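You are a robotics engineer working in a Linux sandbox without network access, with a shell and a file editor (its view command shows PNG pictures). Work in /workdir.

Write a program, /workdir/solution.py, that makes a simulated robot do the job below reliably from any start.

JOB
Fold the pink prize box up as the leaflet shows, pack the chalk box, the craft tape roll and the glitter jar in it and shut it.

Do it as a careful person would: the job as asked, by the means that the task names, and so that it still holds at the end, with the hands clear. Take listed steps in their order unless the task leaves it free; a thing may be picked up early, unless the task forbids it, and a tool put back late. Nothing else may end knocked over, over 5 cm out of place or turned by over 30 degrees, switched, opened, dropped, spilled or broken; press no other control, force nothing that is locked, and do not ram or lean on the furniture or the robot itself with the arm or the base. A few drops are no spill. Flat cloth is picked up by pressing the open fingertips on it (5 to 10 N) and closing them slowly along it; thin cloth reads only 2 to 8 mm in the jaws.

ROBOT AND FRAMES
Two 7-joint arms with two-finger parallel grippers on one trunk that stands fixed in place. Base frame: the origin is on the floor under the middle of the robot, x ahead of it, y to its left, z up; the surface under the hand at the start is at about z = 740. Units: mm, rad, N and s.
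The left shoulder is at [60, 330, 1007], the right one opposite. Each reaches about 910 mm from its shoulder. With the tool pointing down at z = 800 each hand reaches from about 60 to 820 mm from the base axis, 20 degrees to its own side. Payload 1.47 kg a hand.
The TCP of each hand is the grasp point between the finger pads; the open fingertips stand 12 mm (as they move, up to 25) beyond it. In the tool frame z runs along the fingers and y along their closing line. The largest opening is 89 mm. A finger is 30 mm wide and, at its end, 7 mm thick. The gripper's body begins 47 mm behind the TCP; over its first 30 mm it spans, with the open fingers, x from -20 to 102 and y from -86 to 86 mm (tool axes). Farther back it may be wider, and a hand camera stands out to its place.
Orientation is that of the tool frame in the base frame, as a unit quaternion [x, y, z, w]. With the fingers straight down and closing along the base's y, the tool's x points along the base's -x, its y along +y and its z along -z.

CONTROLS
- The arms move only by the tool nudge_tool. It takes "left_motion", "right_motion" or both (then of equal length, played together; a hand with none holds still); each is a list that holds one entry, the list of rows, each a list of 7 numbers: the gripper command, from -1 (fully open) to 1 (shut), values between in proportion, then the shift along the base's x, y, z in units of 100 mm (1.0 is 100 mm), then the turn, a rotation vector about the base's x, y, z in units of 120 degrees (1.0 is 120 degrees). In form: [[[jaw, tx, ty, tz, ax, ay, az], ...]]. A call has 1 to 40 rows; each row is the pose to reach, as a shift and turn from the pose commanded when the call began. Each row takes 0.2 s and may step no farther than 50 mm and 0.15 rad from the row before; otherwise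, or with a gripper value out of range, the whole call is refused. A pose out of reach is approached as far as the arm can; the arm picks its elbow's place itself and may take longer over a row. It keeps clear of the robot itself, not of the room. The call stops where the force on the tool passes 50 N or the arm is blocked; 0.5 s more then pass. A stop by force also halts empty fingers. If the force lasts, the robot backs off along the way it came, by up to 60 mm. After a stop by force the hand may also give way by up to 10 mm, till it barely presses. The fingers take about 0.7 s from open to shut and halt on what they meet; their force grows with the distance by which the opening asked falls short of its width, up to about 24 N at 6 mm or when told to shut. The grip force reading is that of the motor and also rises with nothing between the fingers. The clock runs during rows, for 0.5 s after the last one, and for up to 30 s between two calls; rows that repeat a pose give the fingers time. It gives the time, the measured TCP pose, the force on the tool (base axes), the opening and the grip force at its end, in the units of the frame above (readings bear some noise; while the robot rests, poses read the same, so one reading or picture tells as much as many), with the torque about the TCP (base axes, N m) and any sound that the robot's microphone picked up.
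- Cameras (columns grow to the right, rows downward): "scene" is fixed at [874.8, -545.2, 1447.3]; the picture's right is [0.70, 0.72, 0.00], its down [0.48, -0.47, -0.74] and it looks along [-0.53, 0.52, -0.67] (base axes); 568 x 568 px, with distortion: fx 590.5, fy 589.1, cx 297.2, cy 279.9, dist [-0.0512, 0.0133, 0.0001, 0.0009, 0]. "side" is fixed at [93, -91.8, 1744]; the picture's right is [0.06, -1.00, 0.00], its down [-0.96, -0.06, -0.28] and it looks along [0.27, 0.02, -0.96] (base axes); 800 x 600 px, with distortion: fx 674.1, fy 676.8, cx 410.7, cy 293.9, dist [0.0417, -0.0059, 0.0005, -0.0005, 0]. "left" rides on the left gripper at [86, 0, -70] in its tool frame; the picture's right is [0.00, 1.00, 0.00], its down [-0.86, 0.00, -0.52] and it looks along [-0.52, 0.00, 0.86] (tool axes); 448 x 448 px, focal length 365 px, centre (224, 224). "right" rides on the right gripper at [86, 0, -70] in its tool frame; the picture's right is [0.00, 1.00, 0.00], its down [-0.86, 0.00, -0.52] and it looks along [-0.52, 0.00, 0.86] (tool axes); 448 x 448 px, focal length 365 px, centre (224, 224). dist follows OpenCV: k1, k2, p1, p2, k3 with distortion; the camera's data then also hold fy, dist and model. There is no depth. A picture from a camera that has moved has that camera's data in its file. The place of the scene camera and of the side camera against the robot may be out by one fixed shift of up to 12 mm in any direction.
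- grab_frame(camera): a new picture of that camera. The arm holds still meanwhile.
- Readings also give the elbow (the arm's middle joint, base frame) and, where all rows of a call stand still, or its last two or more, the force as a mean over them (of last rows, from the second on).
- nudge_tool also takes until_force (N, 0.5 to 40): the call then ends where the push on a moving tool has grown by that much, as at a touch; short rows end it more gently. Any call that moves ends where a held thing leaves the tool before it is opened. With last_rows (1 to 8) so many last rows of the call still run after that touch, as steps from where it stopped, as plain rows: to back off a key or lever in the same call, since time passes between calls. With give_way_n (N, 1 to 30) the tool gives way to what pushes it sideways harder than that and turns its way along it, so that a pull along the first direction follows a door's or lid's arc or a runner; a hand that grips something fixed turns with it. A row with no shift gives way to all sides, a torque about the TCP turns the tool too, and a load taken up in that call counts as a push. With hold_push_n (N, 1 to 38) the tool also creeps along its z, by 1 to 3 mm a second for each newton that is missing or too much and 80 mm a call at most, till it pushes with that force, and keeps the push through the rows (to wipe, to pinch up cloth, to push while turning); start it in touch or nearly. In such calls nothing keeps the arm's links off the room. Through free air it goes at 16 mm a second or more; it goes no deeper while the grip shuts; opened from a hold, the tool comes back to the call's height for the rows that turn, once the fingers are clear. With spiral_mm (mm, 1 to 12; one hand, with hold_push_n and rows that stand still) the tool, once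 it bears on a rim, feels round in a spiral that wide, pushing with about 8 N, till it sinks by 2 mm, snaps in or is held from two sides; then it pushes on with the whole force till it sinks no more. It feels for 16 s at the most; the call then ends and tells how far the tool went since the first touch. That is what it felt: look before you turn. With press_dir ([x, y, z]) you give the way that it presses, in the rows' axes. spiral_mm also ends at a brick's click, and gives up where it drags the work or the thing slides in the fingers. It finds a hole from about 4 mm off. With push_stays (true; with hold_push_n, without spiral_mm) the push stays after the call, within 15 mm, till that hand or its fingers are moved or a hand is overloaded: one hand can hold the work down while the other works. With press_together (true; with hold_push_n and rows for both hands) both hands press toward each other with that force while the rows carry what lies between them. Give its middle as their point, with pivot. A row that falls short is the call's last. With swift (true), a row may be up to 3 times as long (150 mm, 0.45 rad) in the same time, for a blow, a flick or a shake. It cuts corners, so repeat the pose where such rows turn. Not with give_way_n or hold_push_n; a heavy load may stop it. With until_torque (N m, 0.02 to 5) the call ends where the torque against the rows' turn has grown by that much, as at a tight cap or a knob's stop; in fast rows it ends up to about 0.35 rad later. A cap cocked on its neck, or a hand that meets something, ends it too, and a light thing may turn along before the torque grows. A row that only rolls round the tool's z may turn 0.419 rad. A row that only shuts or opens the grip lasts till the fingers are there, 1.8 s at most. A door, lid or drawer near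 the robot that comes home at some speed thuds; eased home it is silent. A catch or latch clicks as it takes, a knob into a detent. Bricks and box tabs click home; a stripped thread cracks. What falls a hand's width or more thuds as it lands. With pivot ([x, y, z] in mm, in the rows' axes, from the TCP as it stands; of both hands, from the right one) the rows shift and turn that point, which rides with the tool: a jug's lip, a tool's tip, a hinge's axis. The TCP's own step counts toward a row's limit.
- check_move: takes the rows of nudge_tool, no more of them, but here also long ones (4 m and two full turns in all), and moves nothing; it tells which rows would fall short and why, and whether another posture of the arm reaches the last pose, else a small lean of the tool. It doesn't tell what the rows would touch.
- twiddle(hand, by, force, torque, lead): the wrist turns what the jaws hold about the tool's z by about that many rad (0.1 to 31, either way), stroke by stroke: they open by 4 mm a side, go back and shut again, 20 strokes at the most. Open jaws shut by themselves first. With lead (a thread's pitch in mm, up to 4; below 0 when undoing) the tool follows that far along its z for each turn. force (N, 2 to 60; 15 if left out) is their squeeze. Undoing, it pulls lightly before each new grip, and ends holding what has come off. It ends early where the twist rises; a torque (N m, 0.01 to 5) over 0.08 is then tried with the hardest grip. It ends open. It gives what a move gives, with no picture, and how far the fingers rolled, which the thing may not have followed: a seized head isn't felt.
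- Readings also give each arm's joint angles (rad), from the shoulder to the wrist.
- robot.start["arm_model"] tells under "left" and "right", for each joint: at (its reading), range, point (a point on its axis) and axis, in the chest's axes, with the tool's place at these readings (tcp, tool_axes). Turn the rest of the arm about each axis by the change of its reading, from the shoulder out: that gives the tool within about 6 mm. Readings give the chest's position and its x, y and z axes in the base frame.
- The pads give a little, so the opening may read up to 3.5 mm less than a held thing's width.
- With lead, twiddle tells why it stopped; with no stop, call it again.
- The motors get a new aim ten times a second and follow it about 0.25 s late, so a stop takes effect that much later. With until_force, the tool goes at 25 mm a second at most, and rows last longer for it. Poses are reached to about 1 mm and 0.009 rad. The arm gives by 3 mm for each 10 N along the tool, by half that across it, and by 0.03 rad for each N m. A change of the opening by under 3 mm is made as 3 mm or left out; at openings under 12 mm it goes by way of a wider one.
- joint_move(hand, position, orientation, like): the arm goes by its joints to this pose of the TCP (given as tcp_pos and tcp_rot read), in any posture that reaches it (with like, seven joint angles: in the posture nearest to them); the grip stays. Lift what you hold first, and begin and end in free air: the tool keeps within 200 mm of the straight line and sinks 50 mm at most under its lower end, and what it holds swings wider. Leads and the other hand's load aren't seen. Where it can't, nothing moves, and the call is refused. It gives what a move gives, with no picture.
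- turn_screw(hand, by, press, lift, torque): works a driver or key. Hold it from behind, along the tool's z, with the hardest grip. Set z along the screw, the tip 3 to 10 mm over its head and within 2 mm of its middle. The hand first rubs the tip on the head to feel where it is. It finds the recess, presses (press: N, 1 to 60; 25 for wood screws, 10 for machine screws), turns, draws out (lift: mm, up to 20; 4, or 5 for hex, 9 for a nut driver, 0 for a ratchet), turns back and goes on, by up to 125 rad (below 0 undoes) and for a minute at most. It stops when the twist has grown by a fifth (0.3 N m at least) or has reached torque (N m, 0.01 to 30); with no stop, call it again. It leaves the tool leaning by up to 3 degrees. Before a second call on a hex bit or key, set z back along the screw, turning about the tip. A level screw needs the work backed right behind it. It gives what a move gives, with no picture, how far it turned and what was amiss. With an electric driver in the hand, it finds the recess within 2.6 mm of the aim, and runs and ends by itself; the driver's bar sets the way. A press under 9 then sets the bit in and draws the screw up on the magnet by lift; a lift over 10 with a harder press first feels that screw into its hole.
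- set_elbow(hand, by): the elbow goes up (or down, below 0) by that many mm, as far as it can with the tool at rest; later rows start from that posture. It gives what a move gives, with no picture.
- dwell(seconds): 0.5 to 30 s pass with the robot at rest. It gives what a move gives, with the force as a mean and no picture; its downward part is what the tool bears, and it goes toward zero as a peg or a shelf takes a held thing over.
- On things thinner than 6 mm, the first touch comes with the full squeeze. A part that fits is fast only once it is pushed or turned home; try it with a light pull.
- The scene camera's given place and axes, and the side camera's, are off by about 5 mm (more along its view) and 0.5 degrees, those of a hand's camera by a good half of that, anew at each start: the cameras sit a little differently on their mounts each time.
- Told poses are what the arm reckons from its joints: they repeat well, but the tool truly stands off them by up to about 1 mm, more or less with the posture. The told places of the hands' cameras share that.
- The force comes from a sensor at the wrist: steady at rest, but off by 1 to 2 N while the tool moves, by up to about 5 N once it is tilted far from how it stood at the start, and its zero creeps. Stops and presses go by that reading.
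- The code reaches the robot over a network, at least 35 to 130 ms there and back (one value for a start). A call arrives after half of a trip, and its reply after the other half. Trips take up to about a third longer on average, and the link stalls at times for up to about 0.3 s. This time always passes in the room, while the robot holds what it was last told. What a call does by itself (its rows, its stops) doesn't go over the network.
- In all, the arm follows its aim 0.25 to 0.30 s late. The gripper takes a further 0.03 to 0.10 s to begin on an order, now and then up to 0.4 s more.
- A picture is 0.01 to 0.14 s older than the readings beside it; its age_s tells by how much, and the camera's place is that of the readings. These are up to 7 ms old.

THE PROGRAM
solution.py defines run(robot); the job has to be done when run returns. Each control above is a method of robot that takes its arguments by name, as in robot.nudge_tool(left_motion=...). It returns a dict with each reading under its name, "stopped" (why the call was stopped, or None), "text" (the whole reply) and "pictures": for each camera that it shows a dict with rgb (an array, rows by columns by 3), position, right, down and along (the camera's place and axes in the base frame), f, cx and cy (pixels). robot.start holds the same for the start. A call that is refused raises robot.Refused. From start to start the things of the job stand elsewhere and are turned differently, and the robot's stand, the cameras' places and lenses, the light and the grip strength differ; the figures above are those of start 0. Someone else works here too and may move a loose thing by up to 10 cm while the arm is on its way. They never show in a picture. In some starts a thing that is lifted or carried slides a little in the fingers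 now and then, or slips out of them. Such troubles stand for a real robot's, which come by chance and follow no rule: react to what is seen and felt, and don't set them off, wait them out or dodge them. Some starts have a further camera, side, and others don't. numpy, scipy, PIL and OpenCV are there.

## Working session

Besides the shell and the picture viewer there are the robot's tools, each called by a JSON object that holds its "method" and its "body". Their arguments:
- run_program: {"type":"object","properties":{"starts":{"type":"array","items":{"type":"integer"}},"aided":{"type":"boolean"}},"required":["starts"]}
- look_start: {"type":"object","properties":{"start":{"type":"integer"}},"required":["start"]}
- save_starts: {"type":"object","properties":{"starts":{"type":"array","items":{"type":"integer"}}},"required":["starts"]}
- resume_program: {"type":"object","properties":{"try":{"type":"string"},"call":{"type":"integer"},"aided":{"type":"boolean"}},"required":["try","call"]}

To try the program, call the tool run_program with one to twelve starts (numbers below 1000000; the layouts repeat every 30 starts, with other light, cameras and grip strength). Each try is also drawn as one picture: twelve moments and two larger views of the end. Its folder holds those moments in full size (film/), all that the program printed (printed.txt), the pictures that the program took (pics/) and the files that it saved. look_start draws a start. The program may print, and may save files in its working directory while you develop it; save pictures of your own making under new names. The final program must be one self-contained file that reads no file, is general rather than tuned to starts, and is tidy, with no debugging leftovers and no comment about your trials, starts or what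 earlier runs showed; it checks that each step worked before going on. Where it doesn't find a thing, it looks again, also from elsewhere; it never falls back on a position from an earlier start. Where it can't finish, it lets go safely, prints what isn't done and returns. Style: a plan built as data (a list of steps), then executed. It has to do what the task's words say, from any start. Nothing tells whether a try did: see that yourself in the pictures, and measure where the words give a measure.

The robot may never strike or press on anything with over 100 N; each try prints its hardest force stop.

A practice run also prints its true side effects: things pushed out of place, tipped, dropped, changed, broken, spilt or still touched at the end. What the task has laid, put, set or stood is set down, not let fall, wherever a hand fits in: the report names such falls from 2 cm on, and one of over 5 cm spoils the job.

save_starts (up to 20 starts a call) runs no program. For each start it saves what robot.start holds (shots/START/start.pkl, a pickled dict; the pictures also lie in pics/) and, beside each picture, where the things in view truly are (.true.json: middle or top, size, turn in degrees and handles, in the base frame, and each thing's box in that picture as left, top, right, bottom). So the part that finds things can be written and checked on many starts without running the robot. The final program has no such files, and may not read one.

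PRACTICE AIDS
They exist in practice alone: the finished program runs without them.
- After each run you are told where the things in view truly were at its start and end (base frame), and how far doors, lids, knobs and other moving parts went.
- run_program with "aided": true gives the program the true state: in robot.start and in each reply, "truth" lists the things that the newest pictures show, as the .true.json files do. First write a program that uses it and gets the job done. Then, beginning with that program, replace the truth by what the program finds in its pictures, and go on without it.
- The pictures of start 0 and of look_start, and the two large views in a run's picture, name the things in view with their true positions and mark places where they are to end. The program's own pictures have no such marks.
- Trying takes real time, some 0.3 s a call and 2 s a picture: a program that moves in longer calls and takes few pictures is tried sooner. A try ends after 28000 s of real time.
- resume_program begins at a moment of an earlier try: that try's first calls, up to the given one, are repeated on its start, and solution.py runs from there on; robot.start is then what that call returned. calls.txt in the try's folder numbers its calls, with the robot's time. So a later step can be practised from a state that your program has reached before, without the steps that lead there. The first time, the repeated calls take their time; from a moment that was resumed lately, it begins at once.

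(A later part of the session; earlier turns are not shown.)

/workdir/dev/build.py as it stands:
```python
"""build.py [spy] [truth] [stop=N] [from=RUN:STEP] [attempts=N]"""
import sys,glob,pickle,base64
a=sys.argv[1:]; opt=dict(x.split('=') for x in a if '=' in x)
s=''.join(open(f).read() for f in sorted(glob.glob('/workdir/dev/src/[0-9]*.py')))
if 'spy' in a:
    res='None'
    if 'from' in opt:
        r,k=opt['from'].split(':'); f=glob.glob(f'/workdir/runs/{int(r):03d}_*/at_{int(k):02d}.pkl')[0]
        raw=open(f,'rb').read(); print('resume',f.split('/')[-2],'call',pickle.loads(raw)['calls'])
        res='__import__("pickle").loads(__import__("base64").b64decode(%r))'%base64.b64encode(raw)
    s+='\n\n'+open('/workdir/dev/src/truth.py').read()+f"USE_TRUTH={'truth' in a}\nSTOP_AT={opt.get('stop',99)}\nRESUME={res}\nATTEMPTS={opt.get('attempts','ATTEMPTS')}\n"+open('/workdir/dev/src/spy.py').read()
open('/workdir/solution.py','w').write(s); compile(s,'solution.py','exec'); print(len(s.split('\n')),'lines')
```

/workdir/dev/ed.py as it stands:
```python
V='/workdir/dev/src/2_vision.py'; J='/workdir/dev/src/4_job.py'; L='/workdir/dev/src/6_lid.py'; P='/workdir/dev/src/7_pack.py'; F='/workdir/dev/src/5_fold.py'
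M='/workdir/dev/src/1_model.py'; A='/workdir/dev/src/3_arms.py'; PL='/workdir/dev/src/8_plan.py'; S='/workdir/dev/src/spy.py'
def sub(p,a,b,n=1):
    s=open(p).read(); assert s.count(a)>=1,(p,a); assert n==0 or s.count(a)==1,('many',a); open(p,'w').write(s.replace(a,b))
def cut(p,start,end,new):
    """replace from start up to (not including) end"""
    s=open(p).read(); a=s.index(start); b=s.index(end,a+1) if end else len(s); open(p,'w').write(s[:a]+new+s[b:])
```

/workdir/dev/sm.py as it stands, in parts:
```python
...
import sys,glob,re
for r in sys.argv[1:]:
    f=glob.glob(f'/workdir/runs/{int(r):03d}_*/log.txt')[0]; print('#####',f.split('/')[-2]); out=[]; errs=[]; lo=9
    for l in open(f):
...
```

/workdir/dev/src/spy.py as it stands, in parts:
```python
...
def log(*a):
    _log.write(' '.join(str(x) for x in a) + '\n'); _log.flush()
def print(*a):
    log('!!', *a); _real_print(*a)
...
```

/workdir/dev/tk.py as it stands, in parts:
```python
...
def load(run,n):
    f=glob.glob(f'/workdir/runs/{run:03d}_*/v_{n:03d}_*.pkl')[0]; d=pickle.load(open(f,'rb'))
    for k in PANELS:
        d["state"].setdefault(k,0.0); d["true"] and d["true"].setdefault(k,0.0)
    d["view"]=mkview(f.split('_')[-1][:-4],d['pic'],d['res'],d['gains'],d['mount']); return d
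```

```bash
cd /workdir/dev; python3 - <<'E'
from ed import *
sub('/workdir/dev/build.py',"f=glob.glob(f'/workdir/runs/{int(r):03d}_*/at_{int(k):02d}.pkl')[0]","r,_,st=r.partition('.'); f=glob.glob(f'/workdir/runs/{int(r):03d}_start{st or chr(42)}/at_{int(k):02d}.pkl')[0]")
sub('/workdir/dev/tk.py',"    f=glob.glob(f'/workdir/runs/{run:03d}_*/v_{n:03d}_*.pkl')[0];","    r,_,st=str(run).partition('.')\n    f=glob.glob(f'/workdir/runs/{int(r):03d}_start{st or chr(42)}/v_{n:03d}_*.pkl')[0];")
sub('/workdir/dev/sm.py',"for r in sys.argv[1:]:\n    f=glob.glob(f'/workdir/runs/{int(r):03d}_*/log.txt')[0]; print","for f in [f for r in sys.argv[1:] for f in sorted(glob.glob(f'/workdir/runs/{int(r.partition(\".\")[0]):03d}_start{r.partition(\".\")[2] or chr(42)}/log.txt'))]:\n    print")
E
python3 sm.py 36; cat ../runs/036_start18/log.txt | cut -c1-260 | head -30; cat ../runs/036_start9/log.txt | cut -c1-400| head -40
```

```text
##### 036_start10
0.0@0 {#5 out of reach} {#8 out of reach} {#11 out of reach} {#14 out of reach} {#17 out of reach} {#18 out of reach} <!! find the blank: the left hand cannot get there> 
0.1@24 m-0.3 | 1@45 <look failed> [#72 -8.5,2.6,-1.0 a0.16 SN=0/83] <!! fold the near side up: the box does not look as it should> 
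1.1@83 [#100 -1.8,0.8,-0.0 a0.74 bN=-12/-35 fN=-12/-35] m-7.6 | 2@100 [#121 0.7,1.2,-0.2 a0.84 bF=-12/-18 bN=-12/-35 fF=-12/-18 fN=-12/-35] m-3.7 | 3@121 [#128 0.4,1.6,-0.1 a0.83 bF=-23/-18 bN=-12/-35 fF=-12/-18 fN=-12/-35] [#137 -0.6,1.6,0.1 a0.81 bN=-12/-35 fF=-12/-18 fN=-12/-35] m-2.9 | 4@137 [#139 -0.9,1.4,-0.1 a0.85 fF=-12/-18 fN=-12/-35] [#148 -0.8,0.0,-0.1 a0.86 fF=-12/-18 fN=-12/-35] m-5.2 | 5@148 [#155 -0.1,1.8,-0.2 a0.86 fN=-12/-35] [#164 -0.9,1.8,-0.2 a0.82 fN=-12/-35] m-1.6 | 6@164 {#170 out of reach} {#172 out of reach} {#173 out of reach} <!! fold the near front ear in: the left hand cannot get there> 
6.1@183 {#187 out of reach} {#189 out of reach} {#190 out of reach} <!! fold the near front ear in: the left hand cannot get there> 
6.2@201 {#205 out of reach} {#207 out of reach} {#208 out of reach} <!! fold the near front ear in: the left hand cannot get there> <!! Not done: fold the near front ear in; fold the front wall up; roll the inner wall over and lock it; bring t> <END  214 calls 46 pics> t 387
##### 036_start18
0.0@0 m0.1 
0.1@20 m0.1 
0.2@41 m0.0 <!! Not done: find the blank; fold the near side up; fold the far side up; fold the far back ear in; fold the n> <END  66 calls 39 pics> t 49
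##### 036_start9
0.0@0 m0.1 
0.1@20 {#38 out of reach} {#39 out of reach} <!! find the blank: the left hand cannot get there> 
0.2@44 {#62 out of reach} {#63 out of reach} <!! find the blank: the left hand cannot get there> {#64 out of reach} <!! Not done: find the blank; fold the near side up; fold the far side up; fold the far back ear in; fold the n> <END  68 calls 37 pics> t 59
== 0 find the blank try 0 call 0 t=0
#5 find_blan:730 l(-0.5,109.8,189.9) F(-0,-0,0) w89 r(-0.4,-190.3,190.1) F(0,0,0) w89 | ~=391,-80,-0.5 ch=485,241,758,t0 cr=256,92,758,t0 gl=336,148,760,t0
#8 find_blan:730 l(-0.2,109.7,189.9) F(-0,0,0) w89 r(-0.3,-189.8,189.7) F(-0,0,-0) w89 | 
#11 find_blan:730 l(0.1,109.9,99.9) F(0,-0,0) w89 r(0.4,-189.7,100.1) F(-0,0,0) w89 | 
#14 find_blan:730 l(0.1,109.3,150.3) F(1,0,0) w89 r(-0.3,-189.9,150.1) F(0,0,0) w89 | 
#17 find_blan:734 l(0.0,29.9,22.4) F(0,0,1) w0 g23 | ~=391,-79,-0.5
#18 find_blan:735 touch:574 l(0.3,29.3,2.2) F(1,-0,0) w0 g22 | 
#19 find_blan:738 l(-0.9,31.0,160.3) F(0,-1,0) w89 | ~=391,-80,-0.5
   look#20 err(0.4,1.5,0.6) a0.99
   z 747.6 (0.00,0.00,0.00,0.00,0.00,0.00) (0.00,0.00,0.00,0.00,0.00,0.00)
   -> miss 0.1
== 0 find the blank try 1 call 20 t=22
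#21 find_blan:721 l(58.1,318.1,259.2) F(0,0,0) w89 r(58.1,-161.7,260.2) F(-0,0,0) w89 | ~=391,-79,-0.5
#26 find_blan:730 l(-0.0,109.5,189.6) F(0,-0,1) w89 r(-0.5,-190.3,190.0) F(0,0,0) w89 | ~=391,-80,-0.5
#29 find_blan:730 l(0.1,110.3,189.4) F(1,-0,0) w89 r(-0.3,-190.3,189.8) F(-0,0,-0) w89 | 
#32 find_blan:730 l(-0.2,110.3,99.3) F(0,0,0) w89 r(0.0,-190.0,99.9) F(-0,-0,0) w89 | 
#35 find_blan:730 l(-0.4,109.9,149.9) F(0,-0,0) w89 r(-0.2,-189.9,149.9) F(1,-0,1) w89 | 
#38 find_blan:734 l(-0.7,30.4,21.4) F(1,0,0) w0 g22 | ~=391,-79,-0.5
#39 find_blan:735 touch:574 l(-0.0,30.0,2.7) F(0,-0,0) w0 g22 | 
#40 find_blan:738 l(-0.4,30.3,159.5) F(0,-0,0) w89 | ~=391,-80,-0.5
   look#41 err(0.4,1.7,0.5) a1.00
   z 747.7 (0.00,0.00,0.00,0.00,0.00,0.00) (0.00,0.00,0.00,0.00,0.00,0.00)
   -> miss 0.1
== 0 find the blank try 2 call 41 t=49
#42 find_blan:721 l(58.4,228.0,260.0) F(0,-0,0) w89 r(57.9,-71.8,259.4) F(0,0,-0) w89 | ~=391,-79,-0.5
#47 find_blan:730 l(-0.2,110.1,189.2) F(0,0,0) w89 r(-0.5,-189.6,190.0) F(0,-0,0) w89 | ~=391,-80,-0.5
#50 find_blan:730 l(0.3,110.2,189.7) F(0,-0,0) w89 r(-0.3,-190.4,189.9) F(-0,0,-0) w89 | 
#53 find_blan:730 l(0.6,110.1,99.4) F(1,0,0) w89 r(-0.6,-190.2,99.4) F(0,-0,-0) w89 | 
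#56 find_blan:730 l(-0.0,110.3,150.0) F(0,-0,-0) w89 r(-0.4,-190.0,149.7) F(0,-0,0) w89 | 
#59 find_blan:734 l(0.7,29.7,22.2) F(1,-0,0) w0 g19 | ~=391,-79,-0.5
== 0 find the blank try 0 call 0 t=0
#5 find_blan:730 l(-0.2,110.9,189.5) F(0,0,-0) w89 r(-0.1,-190.1,189.7) F(-0,0,-0) w89 | ~=439,-172,-0.5 ch=515,191,758,t0 cr=399,220,758,t0 gl=327,74,760,t0
#8 find_blan:730 l(-0.1,110.5,190.2) F(-0,-0,0) w89 r(0.0,-190.4,189.3) F(0,0,-0) w89 | 
#11 find_blan:730 l(-0.4,109.1,101.2) F(0,-0,-0) w89 r(-0.8,-190.3,99.5) F(-0,0,0) w89 | 
#14 find_blan:730 l(-0.0,109.5,151.0) F(0,-0,0) w89 r(-0.1,-189.8,149.8) F(-0,0,0) w89 | 
#17 find_blan:734 l(0.2,29.5,22.2) F(0,0,-0) w0 g23 el1118 | 
#18 find_blan:735 touch:574 l(-0.6,29.6,2.0) F(-0,-0,0) w0 g22 el1111 | 
#19 find_blan:738 l(0.1,30.1,160.4) F(0,0,-0) w89 el1165 | 
   look#20 err(0.4,1.2,-0.2) a0.91
   z 747.4 (0.00,0.00,0.00,0.00,0.00,0.00) (0.00,0.00,0.00,0.00,0.00,0.00)
   -> miss 0.1
== 0 find the blank try 1 call 20 t=25
#21 find_blan:721 l(5.4,410.9,259.2) F(0,0,0) w89 r(11.6,-68.9,259.5) F(0,0,-0) w89 | 
#26 find_blan:730 l(-0.2,109.8,189.0) F(-0,-0,-0) w89 r(-0.5,-190.3,189.6) F(0,-0,0) w89 | 
#29 find_blan:730 l(0.7,110.8,189.1) F(0,0,-0) w89 r(-0.3,-190.0,189.6) F(0,0,-0) w89 | 
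#32 find_blan:730 l(0.2,109.7,99.2) F(0,-0,-0) w89 r(-0.4,-190.2,99.7) F(0,0,0) w89 | 
#35 find_blan:730 l(-0.1,109.8,149.4) F(0,0,-0) w89 r(-0.2,-189.7,149.8) F(-0,0,-0) w89 | 
#38 find_blan:734 l(0.0,46.0,90.1) F(-0,0,0) w0 g22 el1115 |  left hand out of reach, approached as far as the arm can: row 3 (row 3: joint 1, 7 at its end (1 is at the shoulder); short by 20.0 mm and 0.052 rad)
#39 find_blan:734 l(0.3,46.1,86.3) F(0,0,0) w0 g22 el1114 |  left hand out of reach, approached as far as the arm can: row 1 (row 1: joint 1, 7 at its end (1 is at the shoulder); short by 31.0 mm and 0.035 rad)
!! find the blank: the left hand cannot get there
#40 stand_cle:697 rise:567 l(-0.3,45.9,124.6) F(0,0,0) w0 g23 el1120 | 
#41 stand_cle:697 rise:567 r(-0.2,-190.0,149.7) F(0,-0,-0) w89 | 
#42 stand_cle:699 park:690 l(-0.6,264.6,189.4) F(0,-0,-1) w50 el1098 | 
#43 park:691 raise_elb:593 l(-0.0,265.1,189.1) F(-0,-0,0) w50 |  left hand out of reach, approached as far as the arm can: row 1
#44 stand_cle:699 park:690 r(-0.1,-355.0,189.7) F(-0,0,-0) w50 | 
== 0 find the blank try 2 call 44 t=59
#45 find_blan:721 l(10.3,323.1,260.2) F(0,-0,0) w89 r(12.0,23.9,260.3) F(0,0,0) w88 | 
#50 find_blan:730 l(-0.0,110.9,190.7) F(-0,-0,0) w89 r(0.1,-189.3,190.0) F(-0,0,0) w88 | 
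#53 find_blan:730 l(-0.5,110.2,191.4) F(0,0,-0) w89 r(-0.1,-189.8,189.9) F(0,0,0) w88 | 
#56 find_blan:730 l(0.2,109.9,101.5) F(0,0,0) w89 r(0.1,-190.2,99.9) F(0,0,0) w88 | 
#59 find_blan:730 l(-0.0,109.9,150.8) F(-0,0,-0) w89 r(0.5,-190.0,150.1) F(-0,0,-0) w88 | 
#62 find_blan:734 l(0.4,44.5,92.6) F(-0,-0,0) w0 g23 el1107 |  left hand out of reach, approached as far as the arm can: row 3 (row 3: joint 1, 7 at its end (1 is at the shoulder); short by 20.0 mm and 0.052 rad)
#63 find_blan:734 l(0.9,45.1,89.6) F(-0,0,-0) w0 g22 el1095 |  left hand out of reach, approached as far as the arm can: row 1 (row 1: joint 1, 7 at its end (1 is at the shoulder); short by 33.0 mm and 0.035 rad)
!! find the blank: the left hand cannot get there
#64 stand_cle:697 rise:567 l(3.1,46.4,113.5) F(0,0,0) w0 g23 el1117 |  left hand out of reach, approached as far as the arm can: row 1 (row 1: joint 1, 7 at its end (1 is at the shoulder); short by 12.0 mm and 0.0 rad)
#65 stand_cle:697 rise:567 r(0.3,-189.8,149.9) F(-0,0,-0) w88 | 
#66 stand_cle:699 park:690 l(-0.7,265.0,190.8) F(-0,-0,-0) w50 el1107 | 
#67 park:691 raise_elb:593 l(-1.2,264.3,190.4) F(-0,0,0) w50 |  left hand out of reach, approached as far as the arm can: row 1
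#68 stand_cle:699 park:690 r(-0.1,-354.6,190.2) F(0,0,0) w50 | 
!! Not done: find the blank; fold the near side up; fold the far side up; fold the far back ear in; fold the near back ear in; fold the far front ear in; fold the near front ear in; fold the front wall up; roll the inner wall over and lock it; bring the tray within reach of both hands; fold the back wall up; fold the near wing in; fold the far wing in; fold the flap in; set the box on its floor; p
```

```bash
cd /workdir/dev; ls; cat lay.py; python3 - <<'E'
import pickle
d=pickle.load(open('/workdir/shots/0/start.pkl','rb'))
for h in ('left','right'):
    m=d['arm_model'][h]
    for k,v in m.items():
        if isinstance(v,list) and isinstance(v[0],dict):
            for j in v: print(h,j)
        else: print(h,k,v)
print([k for k in d])
E
grep -h "out of reach" ../runs/036_start10/log.txt | cut -c1-330
```

```text
a.py
build.py
e1.py
e10.py
e11.py
e12.py
e13.py
e14.py
e15.py
e16.py
e17.py
e18.py
e19.py
e2.py
e20.py
e3.py
e4.py
e5.py
e6.py
e7.py
e8.py
e9.py
ed.py
ev.py
it.py
lay.py
lib0.py
m1.png
m2.png
mont.py
rect.py
res.py
sm.py
src
summ.py
tk.py
zoom.py
import json,glob,numpy as np
def things(s):
    T={}
    for f in glob.glob(f'shots/{s}/pics/*.true.json'):
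        d=json.load(open(f))
        for t in (d if isinstance(d,list) else d.get('things',d)): T[t['name']]=t
    return T
if __name__=='__main__':
  for s in range(30):
    T=things(s); b=T['pink prize box']; c=np.array(b['centre'][:2]); a=np.radians((b['yaw']+360)%360-180)
    R=np.array([[np.cos(a),np.sin(a)],[-np.sin(a),np.cos(a)]])
    it={k:(R@(np.array(T[n]['centre'][:2])-c),r) for k,n,r in (('c','chalk box',36),('t','craft tape roll',21),('j','glitter jar',17)) if n in T}
    du=np.clip(450-c[0],-25,25)
    free=min([p[1]-r-74-12 for p,r in it.values() if abs(p[0]-du)<100+r]+[300])
    dv=np.clip(-90-c[1],0,free)
    w=np.array([c[0]+du-60,c[1]+dv-176+93-330])
    ps=list(it.values())
    gap=min(np.linalg.norm(ps[i][0]-ps[j][0])-ps[i][1]-ps[j][1] for i in range(len(ps)) for j in range(i))
    print(s,c,round(np.degrees(a)),'free %d dv %d reach %d gap %d'%(free,dv,np.linalg.norm(w),gap),' '.join('%s(%d,%d)'%(k,*p) for k,(p,r) in it.items()),'side' if glob.glob(f'shots/{s}/pics/*side.png') else '')
left at [0.67405, -0.29618, -0.26232, 2.20051, -0.07994, 1.22906, -2.69095]
left range [[-3.05433, 3.05433], [-2.02458, 2.05949], [-3.05433, 3.05433], [-0.05236, 3.15905], [-3.05433, 3.05433], [-1.65806, 3.10669], [-3.05433, 3.05433]]
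left point [[60.0, 330.0, 0.0], [60.0, 330.0, 0.0], [-6.8, 383.4, 280.2], [39.6, 363.7, 295.0], [356.2, 217.8, 252.9], [356.2, 217.8, 252.9], [424.6, 184.8, 155.9]]
left axis [[0.0, 0.0, -1.0], [0.6242, 0.7813, 0.0], [0.228, -0.1822, -0.9565], [0.4091, 0.9094, -0.0757], [-0.8484, 0.4096, 0.3355], [0.4346, 0.9006, -0.0004], [0.0006, 0.0002, 1.0]]
left slides [False, False, False, False, False, False, False]
left tcp [424.5, 184.7, 6.1]
left tool_axes [[-1.0, -0.001, 0.0006], [-0.001, 1.0, -0.0002], [-0.0006, -0.0002, -1.0]]
right at [1.59977, -0.7196, -1.05418, 2.16979, -0.61854, 1.41581, -2.35637]
right range [[-3.05433, 3.05433], [-2.02458, 2.05949], [-3.05433, 3.05433], [-0.05236, 3.15905], [-3.05433, 3.05433], [-1.65806, 3.10669], [-3.05433, 3.05433]]
right point [[60.0, -330.0, 0.0], [60.0, -330.0, 0.0], [65.6, -523.0, 220.4], [110.7, -502.2, 237.4], [388.5, -287.7, 246.7], [388.5, -287.7, 246.7], [442.2, -233.9, 149.6]]
right axis [[0.0, 0.0, 1.0], [-0.9996, -0.0291, 0.0], [0.0192, -0.6588, 0.7521], [-0.5127, 0.6393, 0.5731], [0.6981, 0.699, -0.1552], [-0.7075, 0.7067, 0.0003], [-0.0007, -0.0003, -1.0]]
right slides [False, False, False, False, False, False, False]
right tcp [442.0, -234.0, -0.2]
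right tool_axes [[-1.0, -0.0007, 0.0007], [-0.0007, 1.0, -0.0003], [-0.0007, -0.0003, -1.0]]
['stopped', 'text', 't', 'left_tcp_pos', 'left_tcp_rot', 'left_contact_force', 'left_moment', 'left_gripper_width', 'left_grip_force', 'left_joint angles', 'left_elbow', 'right_tcp_pos', 'right_tcp_rot', 'right_contact_force', 'right_moment', 'right_gripper_width', 'right_grip_force', 'right_joint angles', 'right_elbow', 'chest position', 'chest axes', 'pictures', 'arm_model']
#5 find_blan:730 l(-17.8,147.2,210.3) F(-0,-0,0) w89 r(-12.9,-153.2,205.9) F(0,-0,0) w89 el1016 | ~=468,-257,-4.0 ch=307,-60,758,t0 cr=534,40,758,t0 gl=323,34,760,t0 right hand out of reach, approached as far as the arm can: row 9 (row 9: the arm would meet the other arm; short by 8.0 mm and 0.087 rad)
#8 find_blan:730 l(-17.2,146.0,209.6) F(-0,0,0) w89 r(-12.9,-152.7,206.3) F(0,-0,-0) w89 el1017 |  right hand out of reach, approached as far as the arm can: row 1 (row 1: the arm would meet the other arm; short by 3.0 mm and 0.14 rad)
#11 find_blan:730 l(-15.4,143.9,201.4) F(-0,-0,1) w89 r(-13.0,-152.7,206.3) F(0,-0,0) w89 el1016 |  right hand out of reach, approached as far as the arm can: row 1 (row 1: the arm would meet the other arm; short by 8.0 mm and 0.14 rad)
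#14 find_blan:730 l(-15.1,141.3,199.5) F(-0,-0,0) w89 r(-12.9,-152.7,206.3) F(0,-0,-0) w89 el1016 |  right hand out of reach, approached as far as the arm can: row 1 (row 1: the arm would meet the other arm; short by 3.0 mm and 0.122 rad)
#17 find_blan:734 l(-5.3,64.8,111.8) F(-0,0,0) w23 el1084 |  left hand out of reach, approached as far as the arm can: row 17 (row 17: the arm would meet the other arm; short by 7.0 mm and 0.14 rad)
#18 find_blan:734 l(-5.2,64.8,112.5) F(-0,0,0) w0 g21 el1084 |  left hand out of reach, approached as far as the arm can: row 1 (row 1: the arm would meet the other arm; short by 14.0 mm and 0.14 rad)
#22 park:691 raise_elb:593 l(0.8,265.5,190.1) F(0,-0,0) w50 |  left hand out of reach, approached as far as the arm can: row 1
#24 park:691 raise_elb:593 r(0.5,-355.5,190.7) F(-1,-0,-0) w50 |  right hand out of reach, approached as far as the arm can: row 1
#79 park:691 raise_elb:593 r(-0.4,-355.3,190.0) F(-0,0,0) w50 |  right hand out of reach, approached as far as the arm can: row 1
#170 _spy_look:1476 look:645 l(-48.6,85.2,143.7) F(-0,0,1) w89 | ~=481,-268,-3.0 left hand out of reach, approached as far as the arm can: row 3 (row 3: the arm would meet the other arm; short by 32.0 mm and 0.105 rad)
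#172 fold_ear:852 l(-48.8,87.8,138.8) F(-0,1,1) w77 |  left hand out of reach, approached as far as the arm can: row 1 (row 1: the arm would meet the other arm; short by 35.0 mm and 0.052 rad)
#173 fold_ear:852 l(-49.0,87.6,134.5) F(-0,0,1) w64 |  left hand out of reach, approached as far as the arm can: row 1 (row 1: the arm would meet the other arm; short by 30.0 mm and 0.017 rad)
#187 _spy_look:1476 look:645 l(-25.7,97.5,191.9) F(-0,0,1) w88 |  left hand out of reach, approached as far as the arm can: row 2 (row 2: the arm would meet the other arm; short by 21.0 mm and 0.0 rad)
#189 fold_ear:852 l(-26.4,97.1,188.2) F(-0,0,1) w80 |  left hand out of reach, approached as far as the arm can: row 1 (row 1: the arm would meet the other arm; short by 40.0 mm and 0.0 rad)
#190 fold_ear:852 l(-36.1,99.0,162.2) F(-0,0,1) w64 el1169 |  left hand out of reach, approached as far as the arm can: row 1 (row 1: the arm would meet the other arm; short by 12.0 mm and 0.0 rad)
#196 park:691 raise_elb:593 l(0.6,264.0,190.3) F(-0,0,1) w52 |  left hand out of reach, approached as far as the arm can: row 1
#205 _spy_look:1476 look:645 l(-25.7,99.3,192.4) F(0,1,1) w89 | ~=481,-269,-3.0 left hand out of reach, approached as far as the arm can: row 2 (row 2: the arm would meet the other arm; short by 24.0 mm and 0.0 rad)
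#207 fold_ear:852 l(-24.6,100.2,189.5) F(-0,0,1) w81 |  left hand out of reach, approached as far as the arm can: row 1 (row 1: the arm would meet the other arm; short by 40.0 mm and 0.0 rad)
#208 fold_ear:852 l(-25.1,100.5,185.0) F(-0,0,1) w64 |  left hand out of reach, approached as far as the arm can: row 1 (row 1: the arm would meet the other arm; short by 36.0 mm and 0.0 rad)
```

```bash
cd /workdir/dev; stat -c '%y %n' ../runs/036_start*/log.txt ../runs/036_start*/at_00.pkl ../runs/036_start*/film.png; cat > kin.py <<'E'
import pickle,numpy as np
from scipy.spatial.transform import Rotation as R
AM=pickle.load(open('/workdir/shots/0/start.pkl','rb'))['arm_model']
CH=np.array([0,0,1007.])
def fk(h,q):
    m=AM[h]; T=np.eye(3); s=np.zeros(3); pts=[];axs=[]
    for k in range(7):
        p=T@m['point'][k]+s; a=T@m['axis'][k]; pts.append(p+CH); axs.append(a)
        Q=R.from_rotvec(a/np.linalg.norm(a)*(q[k]-m['at'][k])).as_matrix()
        T=Q@T; s=Q@(s-p)+p
    return np.array(pts),np.array(axs),T@m['tcp']+s+CH,T@np.array(m['tool_axes']).T
def seg(a,b,c,d):
    t=np.linspace(0,1,25)[:,None]; P=a+t*(b-a); Q=c+t*(d-c)
    return np.linalg.norm(P[:,None]-Q[None],axis=2).min()
def links(h,q):
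    p,a,t,M=fk(h,q)
    fe=p[4]-a[4]*np.dot(p[4]-p[3],a[4])
    return {'up':(p[1],p[2]),'elb':(p[2],p[3]),'e2':(p[3],fe),'fore':(fe,p[4]),'wr':(p[4],p[4]+ (p[6]-p[4])-a[6]*np.dot(p[6]-p[4],a[6])),'hand':(p[6]-a[6]*np.dot(p[6]-p[4],a[6]),t-47*M[:,2])}
def gaps(ql,qr):
    L,Rr=links('left',ql),links('right',qr)
    return sorted((round(seg(*x,*y)),k,j) for k,x in L.items() for j,y in Rr.items())[:3]
E
python3 - <<'E'
from kin import *
import glob
np.set_printoptions(precision=2,suppress=True,linewidth=200)
for st in (10,9):
  for f in sorted(glob.glob(f'/workdir/runs/036_start{st}/v_*.pkl')):
    r=pickle.load(open(f,'rb'))['res']; ql,qr=r['left_joint angles'],r['right_joint angles']
    if 'scene' in f or 'side' in f or (int(f.split('_')[-2])<45 and 'right' in f): continue
    if st==9 and int(f.split('_')[-2])>42: continue
    print(f.split('/')[-1][2:-4],np.array(ql),np.array(r['left_elbow']).round(),np.array(qr),np.array(r['right_elbow']).round(),gaps(ql,qr)[:2])
E
```

```text
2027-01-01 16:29:03.477766256 +0000 ../runs/036_start10/log.txt
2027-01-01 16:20:47.097745319 +0000 ../runs/036_start18/log.txt
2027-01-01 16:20:48.985745399 +0000 ../runs/036_start9/log.txt
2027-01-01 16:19:03.583471513 +0000 ../runs/036_start10/at_00.pkl
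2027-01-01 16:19:03.658821607 +0000 ../runs/036_start18/at_00.pkl
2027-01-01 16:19:03.829740964 +0000 ../runs/036_start9/at_00.pkl
1970-01-01 00:00:00.000000000 +0000 ../runs/036_start10/film.png
1970-01-01 00:00:00.000000000 +0000 ../runs/036_start18/film.png
1970-01-01 00:00:00.000000000 +0000 ../runs/036_start9/film.png
003_left [ 0.65 -0.2   0.03  1.98  0.01  1.36 -2.46] [  53.  333. 1305.] [-1.02 -0.62  0.84  2.29  0.46  1.33  2.73] [  19. -188. 1266.] [(345, 'hand', 'fore'), (346, 'wr', 'fore')]
006_left [ 0.78  0.43  0.07  1.46 -0.03  1.25 -1.05] [ 178.  208. 1252.] [-2.12 -1.64  0.96  2.16  1.26  2.11  3.06] [ 251. -102. 1016.] [(118, 'hand', 'fore'), (150, 'hand', 'e2')]
009_left [ 0.79  0.43  0.06  1.46 -0.02  1.25 -0.97] [ 178.  207. 1251.] [-2.12 -1.64  0.96  2.16  1.26  2.11  3.06] [ 251. -102. 1017.] [(118, 'hand', 'fore'), (152, 'hand', 'e2')]
012_left [ 0.8   0.45  0.04  1.46 -0.02  1.24 -0.84] [ 179.  204. 1249.] [-2.12 -1.64  0.96  2.16  1.26  2.11  3.06] [ 251. -102. 1016.] [(119, 'hand', 'fore'), (153, 'wr', 'fore')]
015_left [ 0.81  0.45  0.03  1.46 -0.    1.22 -0.72] [ 179.  202. 1248.] [-2.12 -1.64  0.96  2.16  1.26  2.11  3.06] [ 251. -102. 1016.] [(119, 'hand', 'fore'), (153, 'wr', 'fore')]
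028_left [-0.44 -0.33  0.59  2.16  0.18  1.26  0.07] [  25.  281. 1299.] [-2.32  0.3   2.62  2.16 -0.16  1.25  0.37] [  49. -380. 1300.] [(477, 'hand', 'hand'), (477, 'hand', 'wr')]
031_left [ 0.33  0.73  0.83  1.26 -0.53  1.37 -0.5 ] [ 258.  221. 1200.] [-2.17  0.41  2.    2.24 -0.41  1.11 -1.47] [  45. -437. 1284.] [(301, 'hand', 'hand'), (302, 'hand', 'wr')]
034_left [ 0.47  0.65  0.57  1.27 -0.35  1.32  0.99] [ 237.  208. 1213.] [-2.46  0.26  2.24  2.26 -0.23  1.06 -0.04] [  52. -389. 1299.] [(300, 'hand', 'hand'), (300, 'hand', 'wr')]
037_left [ 0.47  0.72  0.53  1.42 -0.38  1.11  1.01] [ 251.  203. 1197.] [-2.34  0.03  2.06  2.39 -0.04  0.76 -0.2 ] [ 104. -351. 1301.] [(295, 'hand', 'fore'), (295, 'hand', 'wr')]
040_left [0.48 0.49 0.38 1.65 0.02 0.85 2.31] [ 211.  229. 1243.] [-2.53  0.07  2.15  2.26  0.21  1.02  1.11] [  91. -362. 1301.] [(328, 'hand', 'hand'), (393, 'hand', 'fore')]
045_left [ 0.84  0.91  0.21  0.84 -0.17  1.4   2.52] [ 228.  128. 1147.] [-2.53  0.07  2.14  2.26  0.21  1.02  1.11] [  91. -362. 1301.] [(236, 'hand', 'hand'), (264, 'hand', 'fore')]
050_right [0.5  0.8  0.41 1.65 0.09 0.45 2.18] [ 263.  193. 1176.] [-2.4   0.43  2.61  2.54 -0.26  0.99  2.03] [  19. -404. 1292.] [(160, 'hand', 'hand'), (189, 'wr', 'hand')]
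070_right [0.51 0.81 0.41 1.65 0.09 0.43 2.18] [ 263.  192. 1175.] [-2.26  0.47  2.48  2.54 -0.34  1.01  2.1 ] [  24. -425. 1287.] [(160, 'hand', 'hand'), (189, 'wr', 'hand')]
072_right [0.51 0.81 0.41 1.65 0.09 0.43 2.18] [ 263.  192. 1175.] [-2.27  0.54  2.54  2.44 -0.32  1.18  2.11] [  11. -436. 1281.] [(180, 'hand', 'hand'), (190, 'wr', 'hand')]
081_left [ 0.58  0.55  0.36  1.29 -0.19  1.34  2.44] [ 212.  208. 1232.] [-2.    0.17  1.42  2.02 -0.18  1.11 -0.43] [  84. -403. 1295.] [(444, 'hand', 'fore'), (444, 'wr', 'fore')]
083_right [ 0.58  0.55  0.36  1.29 -0.19  1.34  2.44] [ 212.  208. 1232.] [-1.78 -0.74  1.18  2.16  0.68  1.36  0.77] [ 145. -162. 1237.] [(228, 'hand', 'fore'), (228, 'wr', 'fore')]
088_right [0.47 0.83 0.46 1.62 0.01 0.45 2.24] [ 271.  198. 1170.] [-1.22 -1.06  1.13  2.45  0.92  1.43  1.02] [  21.  -83. 1169.] [(161, 'hand', 'hand'), (190, 'wr', 'hand')]
100_right [0.48 0.83 0.45 1.62 0.01 0.44 2.25] [ 270.  196. 1170.] [-1.23 -1.07  1.13  2.46  0.94  1.44  1.  ] [  22.  -81. 1166.] [(160, 'hand', 'hand'), (189, 'wr', 'hand')]
121_right [0.48 0.83 0.45 1.62 0.01 0.43 2.25] [ 270.  196. 1170.] [-1.76 -0.93  1.5   1.98  0.95  1.39  1.07] [ 154. -111. 1185.] [(160, 'hand', 'hand'), (189, 'wr', 'hand')]
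128_right [0.42 0.77 0.45 1.73 0.09 0.42 2.13] [ 268.  213. 1184.] [-1.83 -0.22  1.78  2.12  0.26  0.99 -1.7 ] [ 128. -272. 1291.] [(228, 'hand', 'hand'), (264, 'wr', 'hand')]
137_right [0.42 0.77 0.45 1.74 0.1  0.41 2.13] [ 268.  213. 1184.] [-1.67 -0.6   1.52  2.12  0.66  1.15 -0.41] [ 128. -173. 1251.] [(218, 'hand', 'hand'), (253, 'wr', 'hand')]
139_right [0.42 0.77 0.45 1.74 0.1  0.41 2.13] [ 268.  213. 1184.] [-1.4  -1.05  1.16  2.42  0.94  1.42  0.89] [  65.  -81. 1170.] [(227, 'hand', 'hand'), (264, 'wr', 'hand')]
148_right [0.42 0.77 0.45 1.74 0.1  0.4  2.13] [ 268.  212. 1184.] [-1.32 -0.86  1.17  2.41  0.82  1.28 -0.56] [  54. -115. 1213.] [(218, 'hand', 'hand'), (254, 'wr', 'hand')]
155_right [0.41 0.6  0.39 1.95 0.13 0.42 2.12] [ 240.  229. 1221.] [-1.65 -1.12  1.42  1.95  1.09  1.54  1.15] [ 133.  -75. 1143.] [(173, 'hand', 'hand'), (191, 'fore', 'fore')]
164_right [0.41 0.6  0.39 1.95 0.13 0.41 2.12] [ 241.  228. 1221.] [-1.6  -0.97  1.46  2.    0.98  1.41 -0.39] [ 119.  -94. 1178.] [(178, 'hand', 'hand'), (201, 'wr', 'hand')]
171_left [ 0.69  0.56  0.29  1.49 -0.1   1.03  2.49] [ 204.  191. 1227.] [-2.22 -0.98  1.76  2.24  1.37  1.48  0.4 ] [ 251. -162. 1162.] [(101, 'wr', 'fore'), (102, 'fore', 'e2')]
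181_left [ 0.68  0.6   0.23  1.18 -0.13  1.38  2.41] [ 214.  189. 1219.] [-2.49 -0.64  1.58  1.9   0.67  1.3  -1.06] [ 232. -265. 1241.] [(247, 'wr', 'e2'), (247, 'wr', 'fore')]
183_right [ 0.68  0.61  0.23  1.18 -0.13  1.38  2.41] [ 214.  189. 1219.] [-2.04 -1.07  1.2   2.07  0.96  1.62  0.55] [ 216. -132. 1165.] [(150, 'fore', 'e2'), (150, 'fore', 'fore')]
188_left [ 0.74  0.64  0.23  1.21 -0.14  1.32  2.48] [ 210.  175. 1212.] [-2.22 -1.02  1.74  2.23  1.38  1.52  0.39] [ 255. -159. 1153.] [(98, 'fore', 'e2'), (98, 'fore', 'fore')]
199_left [ 0.77  0.6   0.09  1.18 -0.05  1.38  2.38] [ 206.  181. 1219.] [-2.5  -0.68  1.57  1.9   0.7   1.32 -1.08] [ 238. -262. 1236.] [(235, 'wr', 'e2'), (235, 'wr', 'fore')]
201_right [ 0.77  0.6   0.09  1.18 -0.05  1.37  2.38] [ 206.  181. 1220.] [-2.06 -1.11  1.19  2.06  0.98  1.65  0.53] [ 221. -129. 1156.] [(140, 'fore', 'e2'), (140, 'fore', 'fore')]
206_left [ 0.83  0.63  0.1   1.21 -0.06  1.31  2.44] [ 201.  169. 1214.] [-2.22 -1.06  1.73  2.23  1.4   1.55  0.39] [ 258. -155. 1144.] [(95, 'fore', 'e2'), (95, 'fore', 'fore')]
003_left [ 1.54 -0.53 -1.15  2.15 -0.51  1.26 -2.53] [ 104.  462. 1270.] [ 1.46 -0.34 -0.91  2.15 -0.28  1.22 -2.47] [  94. -400. 1294.] [(403, 'hand', 'hand'), (403, 'hand', 'wr')]
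006_left [ 1.68  0.45 -1.05  1.75  0.42  1.19 -1.06] [  89.  174. 1259.] [ 0.85 -0.45 -0.84  2.38 -0.37  1.1  -1.34] [  26. -428. 1286.] [(300, 'hand', 'hand'), (301, 'hand', 'wr')]
009_left [ 1.83  0.65 -1.32  1.73  0.66  1.29  0.36] [  61.  135. 1232.] [ 0.56 -0.35 -0.59  2.38 -0.22  1.06  0.11] [  26. -386. 1297.] [(301, 'hand', 'hand'), (301, 'hand', 'wr')]
012_left [ 1.77  0.74 -1.19  1.84  0.78  1.11  0.29] [  65.  111. 1209.] [ 0.57 -0.17 -0.65  2.52 -0.15  0.76  0.04] [  69. -362. 1303.] [(300, 'hand', 'hand'), (300, 'hand', 'wr')]
015_left [ 1.94  0.76 -1.47  1.96  1.1   1.19  1.62] [  35.  119. 1216.] [ 0.4  -0.24 -0.6   2.43  0.15  0.96  1.3 ] [  47. -368. 1302.] [(331, 'hand', 'hand'), (408, 'hand', 'fore')]
020_left [ 1.72  0.96 -1.32  1.45  0.93  1.44  1.97] [  74.   78. 1165.] [ 0.4  -0.24 -0.6   2.43  0.15  0.96  1.3 ] [  47. -368. 1302.] [(235, 'hand', 'hand'), (277, 'hand', 'fore')]
024_left [ 2.3   0.46 -2.24  2.14  0.37  1.31 -0.1 ] [  25.  228. 1284.] [ 0.69 -0.29 -0.41  2.16 -0.12  1.25  0.33] [  45. -370. 1302.] [(479, 'wr', 'hand'), (479, 'wr', 'wr')]
027_left [ 2.98 -0.56 -1.95  1.73 -0.55  1.24 -0.41] [ 238.  309. 1245.] [ 0.86 -0.45 -0.86  2.37 -0.37  1.11 -1.34] [  27. -429. 1286.] [(300, 'hand', 'hand'), (301, 'hand', 'wr')]
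030_left [ 2.98 -0.55 -1.96  1.74 -0.53  1.23  1.15] [ 234.  309. 1247.] [ 0.54 -0.35 -0.58  2.39 -0.21  1.06  0.1 ] [  24. -385. 1297.] [(301, 'hand', 'hand'), (303, 'hand', 'wr')]
033_left [ 3.01 -0.69 -2.02  1.84 -0.71  1.07  1.26] [ 270.  309. 1217.] [ 0.56 -0.17 -0.65  2.53 -0.15  0.76  0.03] [  69. -362. 1303.] [(300, 'hand', 'hand'), (301, 'hand', 'wr')]
036_left [ 2.81 -0.42 -1.99  2.04 -0.29  0.76  2.52] [ 208.  329. 1265.] [ 0.39 -0.24 -0.59  2.44  0.15  0.95  1.3 ] [  46. -368. 1302.] [(331, 'hand', 'hand'), (408, 'hand', 'fore')]
```

```bash
cd /workdir/dev; head -c 600 ../runs/036_start9/calls.txt; echo; cat >> kin.py <<'E'
def jac(h,q):
    p,a,t,M=fk(h,q); return np.vstack([np.cross(a,t-p).T/1000,a.T]),t,M
def follow(h,q,pos,M1,n=30,W=np.ones(7),null=None):
    q=np.array(q,float); _,_,t0,M0=fk(h,q); rv=R.from_matrix(M1@M0.T).as_rotvec()
    for k in range(1,n+1):
        tg=t0+(pos-t0)*k/n; Mg=R.from_rotvec(rv*k/n).as_matrix()@M0
        for it in range(2):
            J,t,M=jac(h,q); e=np.r_[(tg-t)/1000,R.from_matrix(Mg@M.T).as_rotvec()]
            P=(J*W).T@np.linalg.inv((J*W)@J.T+1e-8*np.eye(6)); q=q+P@e
            if null and it==0: q=q+(np.eye(7)-P@J)@null(q)
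    return q
E
python3 - <<'E'
from kin import *
import glob
np.set_printoptions(precision=2,suppress=True,linewidth=200)
for st in (9,18):
  for h in ('left','right'):
    rs=[pickle.load(open(glob.glob(f'/workdir/runs/036_start{st}/v_{n:03d}_*.pkl')[0],'rb'))['res'] for n in (3,6,9,12,15)]
    for a,b in zip(rs,rs[1:]):
        qa,qb=a[h+'_joint angles'],b[h+'_joint angles']; _,_,t,M=fk(h,qb)
        q=follow(h,qa,t,M); print(st,h,np.array(qb),q-qb,'fk',t-b[h+'_tcp_pos'])
E
```

```text
1 0.1 s grab_frame
2 0.3 s grab_frame
3 0.4 s grab_frame
4 0.6 s grab_frame
5 8.4 s nudge_tool
6 8.5 s grab_frame
7 8.8 s grab_frame
8 11.8 s nudge_tool
9 11.9 s grab_frame
10 12.1 s grab_frame
11 14.2 s nudge_tool
12 14.3 s grab_frame
13 14.4 s grab_frame
14 18.1 s nudge_tool
15 18.2 s grab_frame
16 18.3 s grab_frame
17 20.7 s nudge_tool
18 23.1 s nudge_tool
19 24.6 s nudge_tool
20 24.7 s grab_frame
21 29.4 s nudge_tool
22 29.5 s grab_frame
23 29.7 s grab_frame
24 29.8 s grab_frame
25 30.0 s grab_frame
26 36.6 s nudge_tool
27 36.7 s grab_frame
28 36.9 s grab_frame
29 40.0 s nudge_tool
30 40.1
9 left [ 1.68  0.45 -1.05  1.75  0.42  1.19 -1.06] [ 0.  0. -0. -0.  0.  0. -0.] fk [ 0.13 -0.82  0.87]
9 left [ 1.83  0.65 -1.32  1.73  0.66  1.29  0.36] [ 0.    0.01 -0.01 -0.    0.01  0.01 -0.01] fk [ 0.51  0.78 -0.26]
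9 left [ 1.77  0.74 -1.19  1.84  0.78  1.11  0.29] [ 0.    0.   -0.   -0.    0.01  0.   -0.  ] fk [ 0.38  0.09 -0.04]
9 left [ 1.94  0.76 -1.47  1.96  1.1   1.19  1.62] [ 0.  0. -0. -0.  0.  0. -0.] fk [-0.19 -0.04  0.35]
9 right [ 0.85 -0.45 -0.84  2.38 -0.37  1.1  -1.34] [ 0.01 -0.01 -0.01 -0.   -0.01  0.    0.01] fk [ 0.19 -0.07  0.04]
9 right [ 0.56 -0.35 -0.59  2.38 -0.22  1.06  0.11] [ 0. -0. -0. -0. -0.  0.  0.] fk [ 0.35 -0.16  0.38]
9 right [ 0.57 -0.17 -0.65  2.52 -0.15  0.76  0.04] [ 0.01 -0.   -0.01 -0.   -0.    0.    0.  ] fk [ 0.71 -0.09  0.49]
9 right [ 0.4  -0.24 -0.6   2.43  0.15  0.96  1.3 ] [ 0. -0. -0.  0. -0. -0.  0.] fk [ 0.18 -0.69 -0.13]
18 left [ 0.87 -0.05 -0.11  2.15 -0.01  1.05 -0.81] [ 0.03 -0.   -0.02 -0.   -0.    0.    0.  ] fk [0.17 0.14 0.65]
18 left [ 0.8  -0.05 -0.04  2.15 -0.01  1.05  0.75] [ 0.03 -0.   -0.03 -0.   -0.    0.    0.  ] fk [0.27 0.24 0.03]
18 left [ 0.79  0.08 -0.03  2.28  0.    0.79  0.74] [ 0.01  0.   -0.01 -0.    0.    0.   -0.  ] fk [-0.52 -0.55  0.21]
18 left [ 0.72 -0.1  -0.04  2.38  0.31  0.72  2.02] [ 0.03 -0.   -0.03  0.   -0.   -0.    0.  ] fk [ 0.09 -0.07  0.55]
18 right [ 0.37 -0.48 -0.19  2.54 -0.1   1.08 -1.31] [ 0.01 -0.   -0.01 -0.   -0.01  0.    0.  ] fk [-0.03  0.51 -0.54]
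18 right [ 0.07 -0.47  0.08  2.54  0.04  1.08  0.14] [ 0.  0. -0.  0. -0. -0.  0.] fk [ 0.07  0.24 -0.09]
18 right [ 0.07 -0.31  0.09  2.69  0.04  0.77  0.14] [-0. -0.  0. -0.  0.  0. -0.] fk [0.63 0.25 0.31]
18 right [-0.15 -0.43  0.14  2.63  0.39  0.97  1.34] [ 0.01  0.   -0.01  0.   -0.   -0.    0.  ] fk [ 0.21 -0.24  0.04]
```

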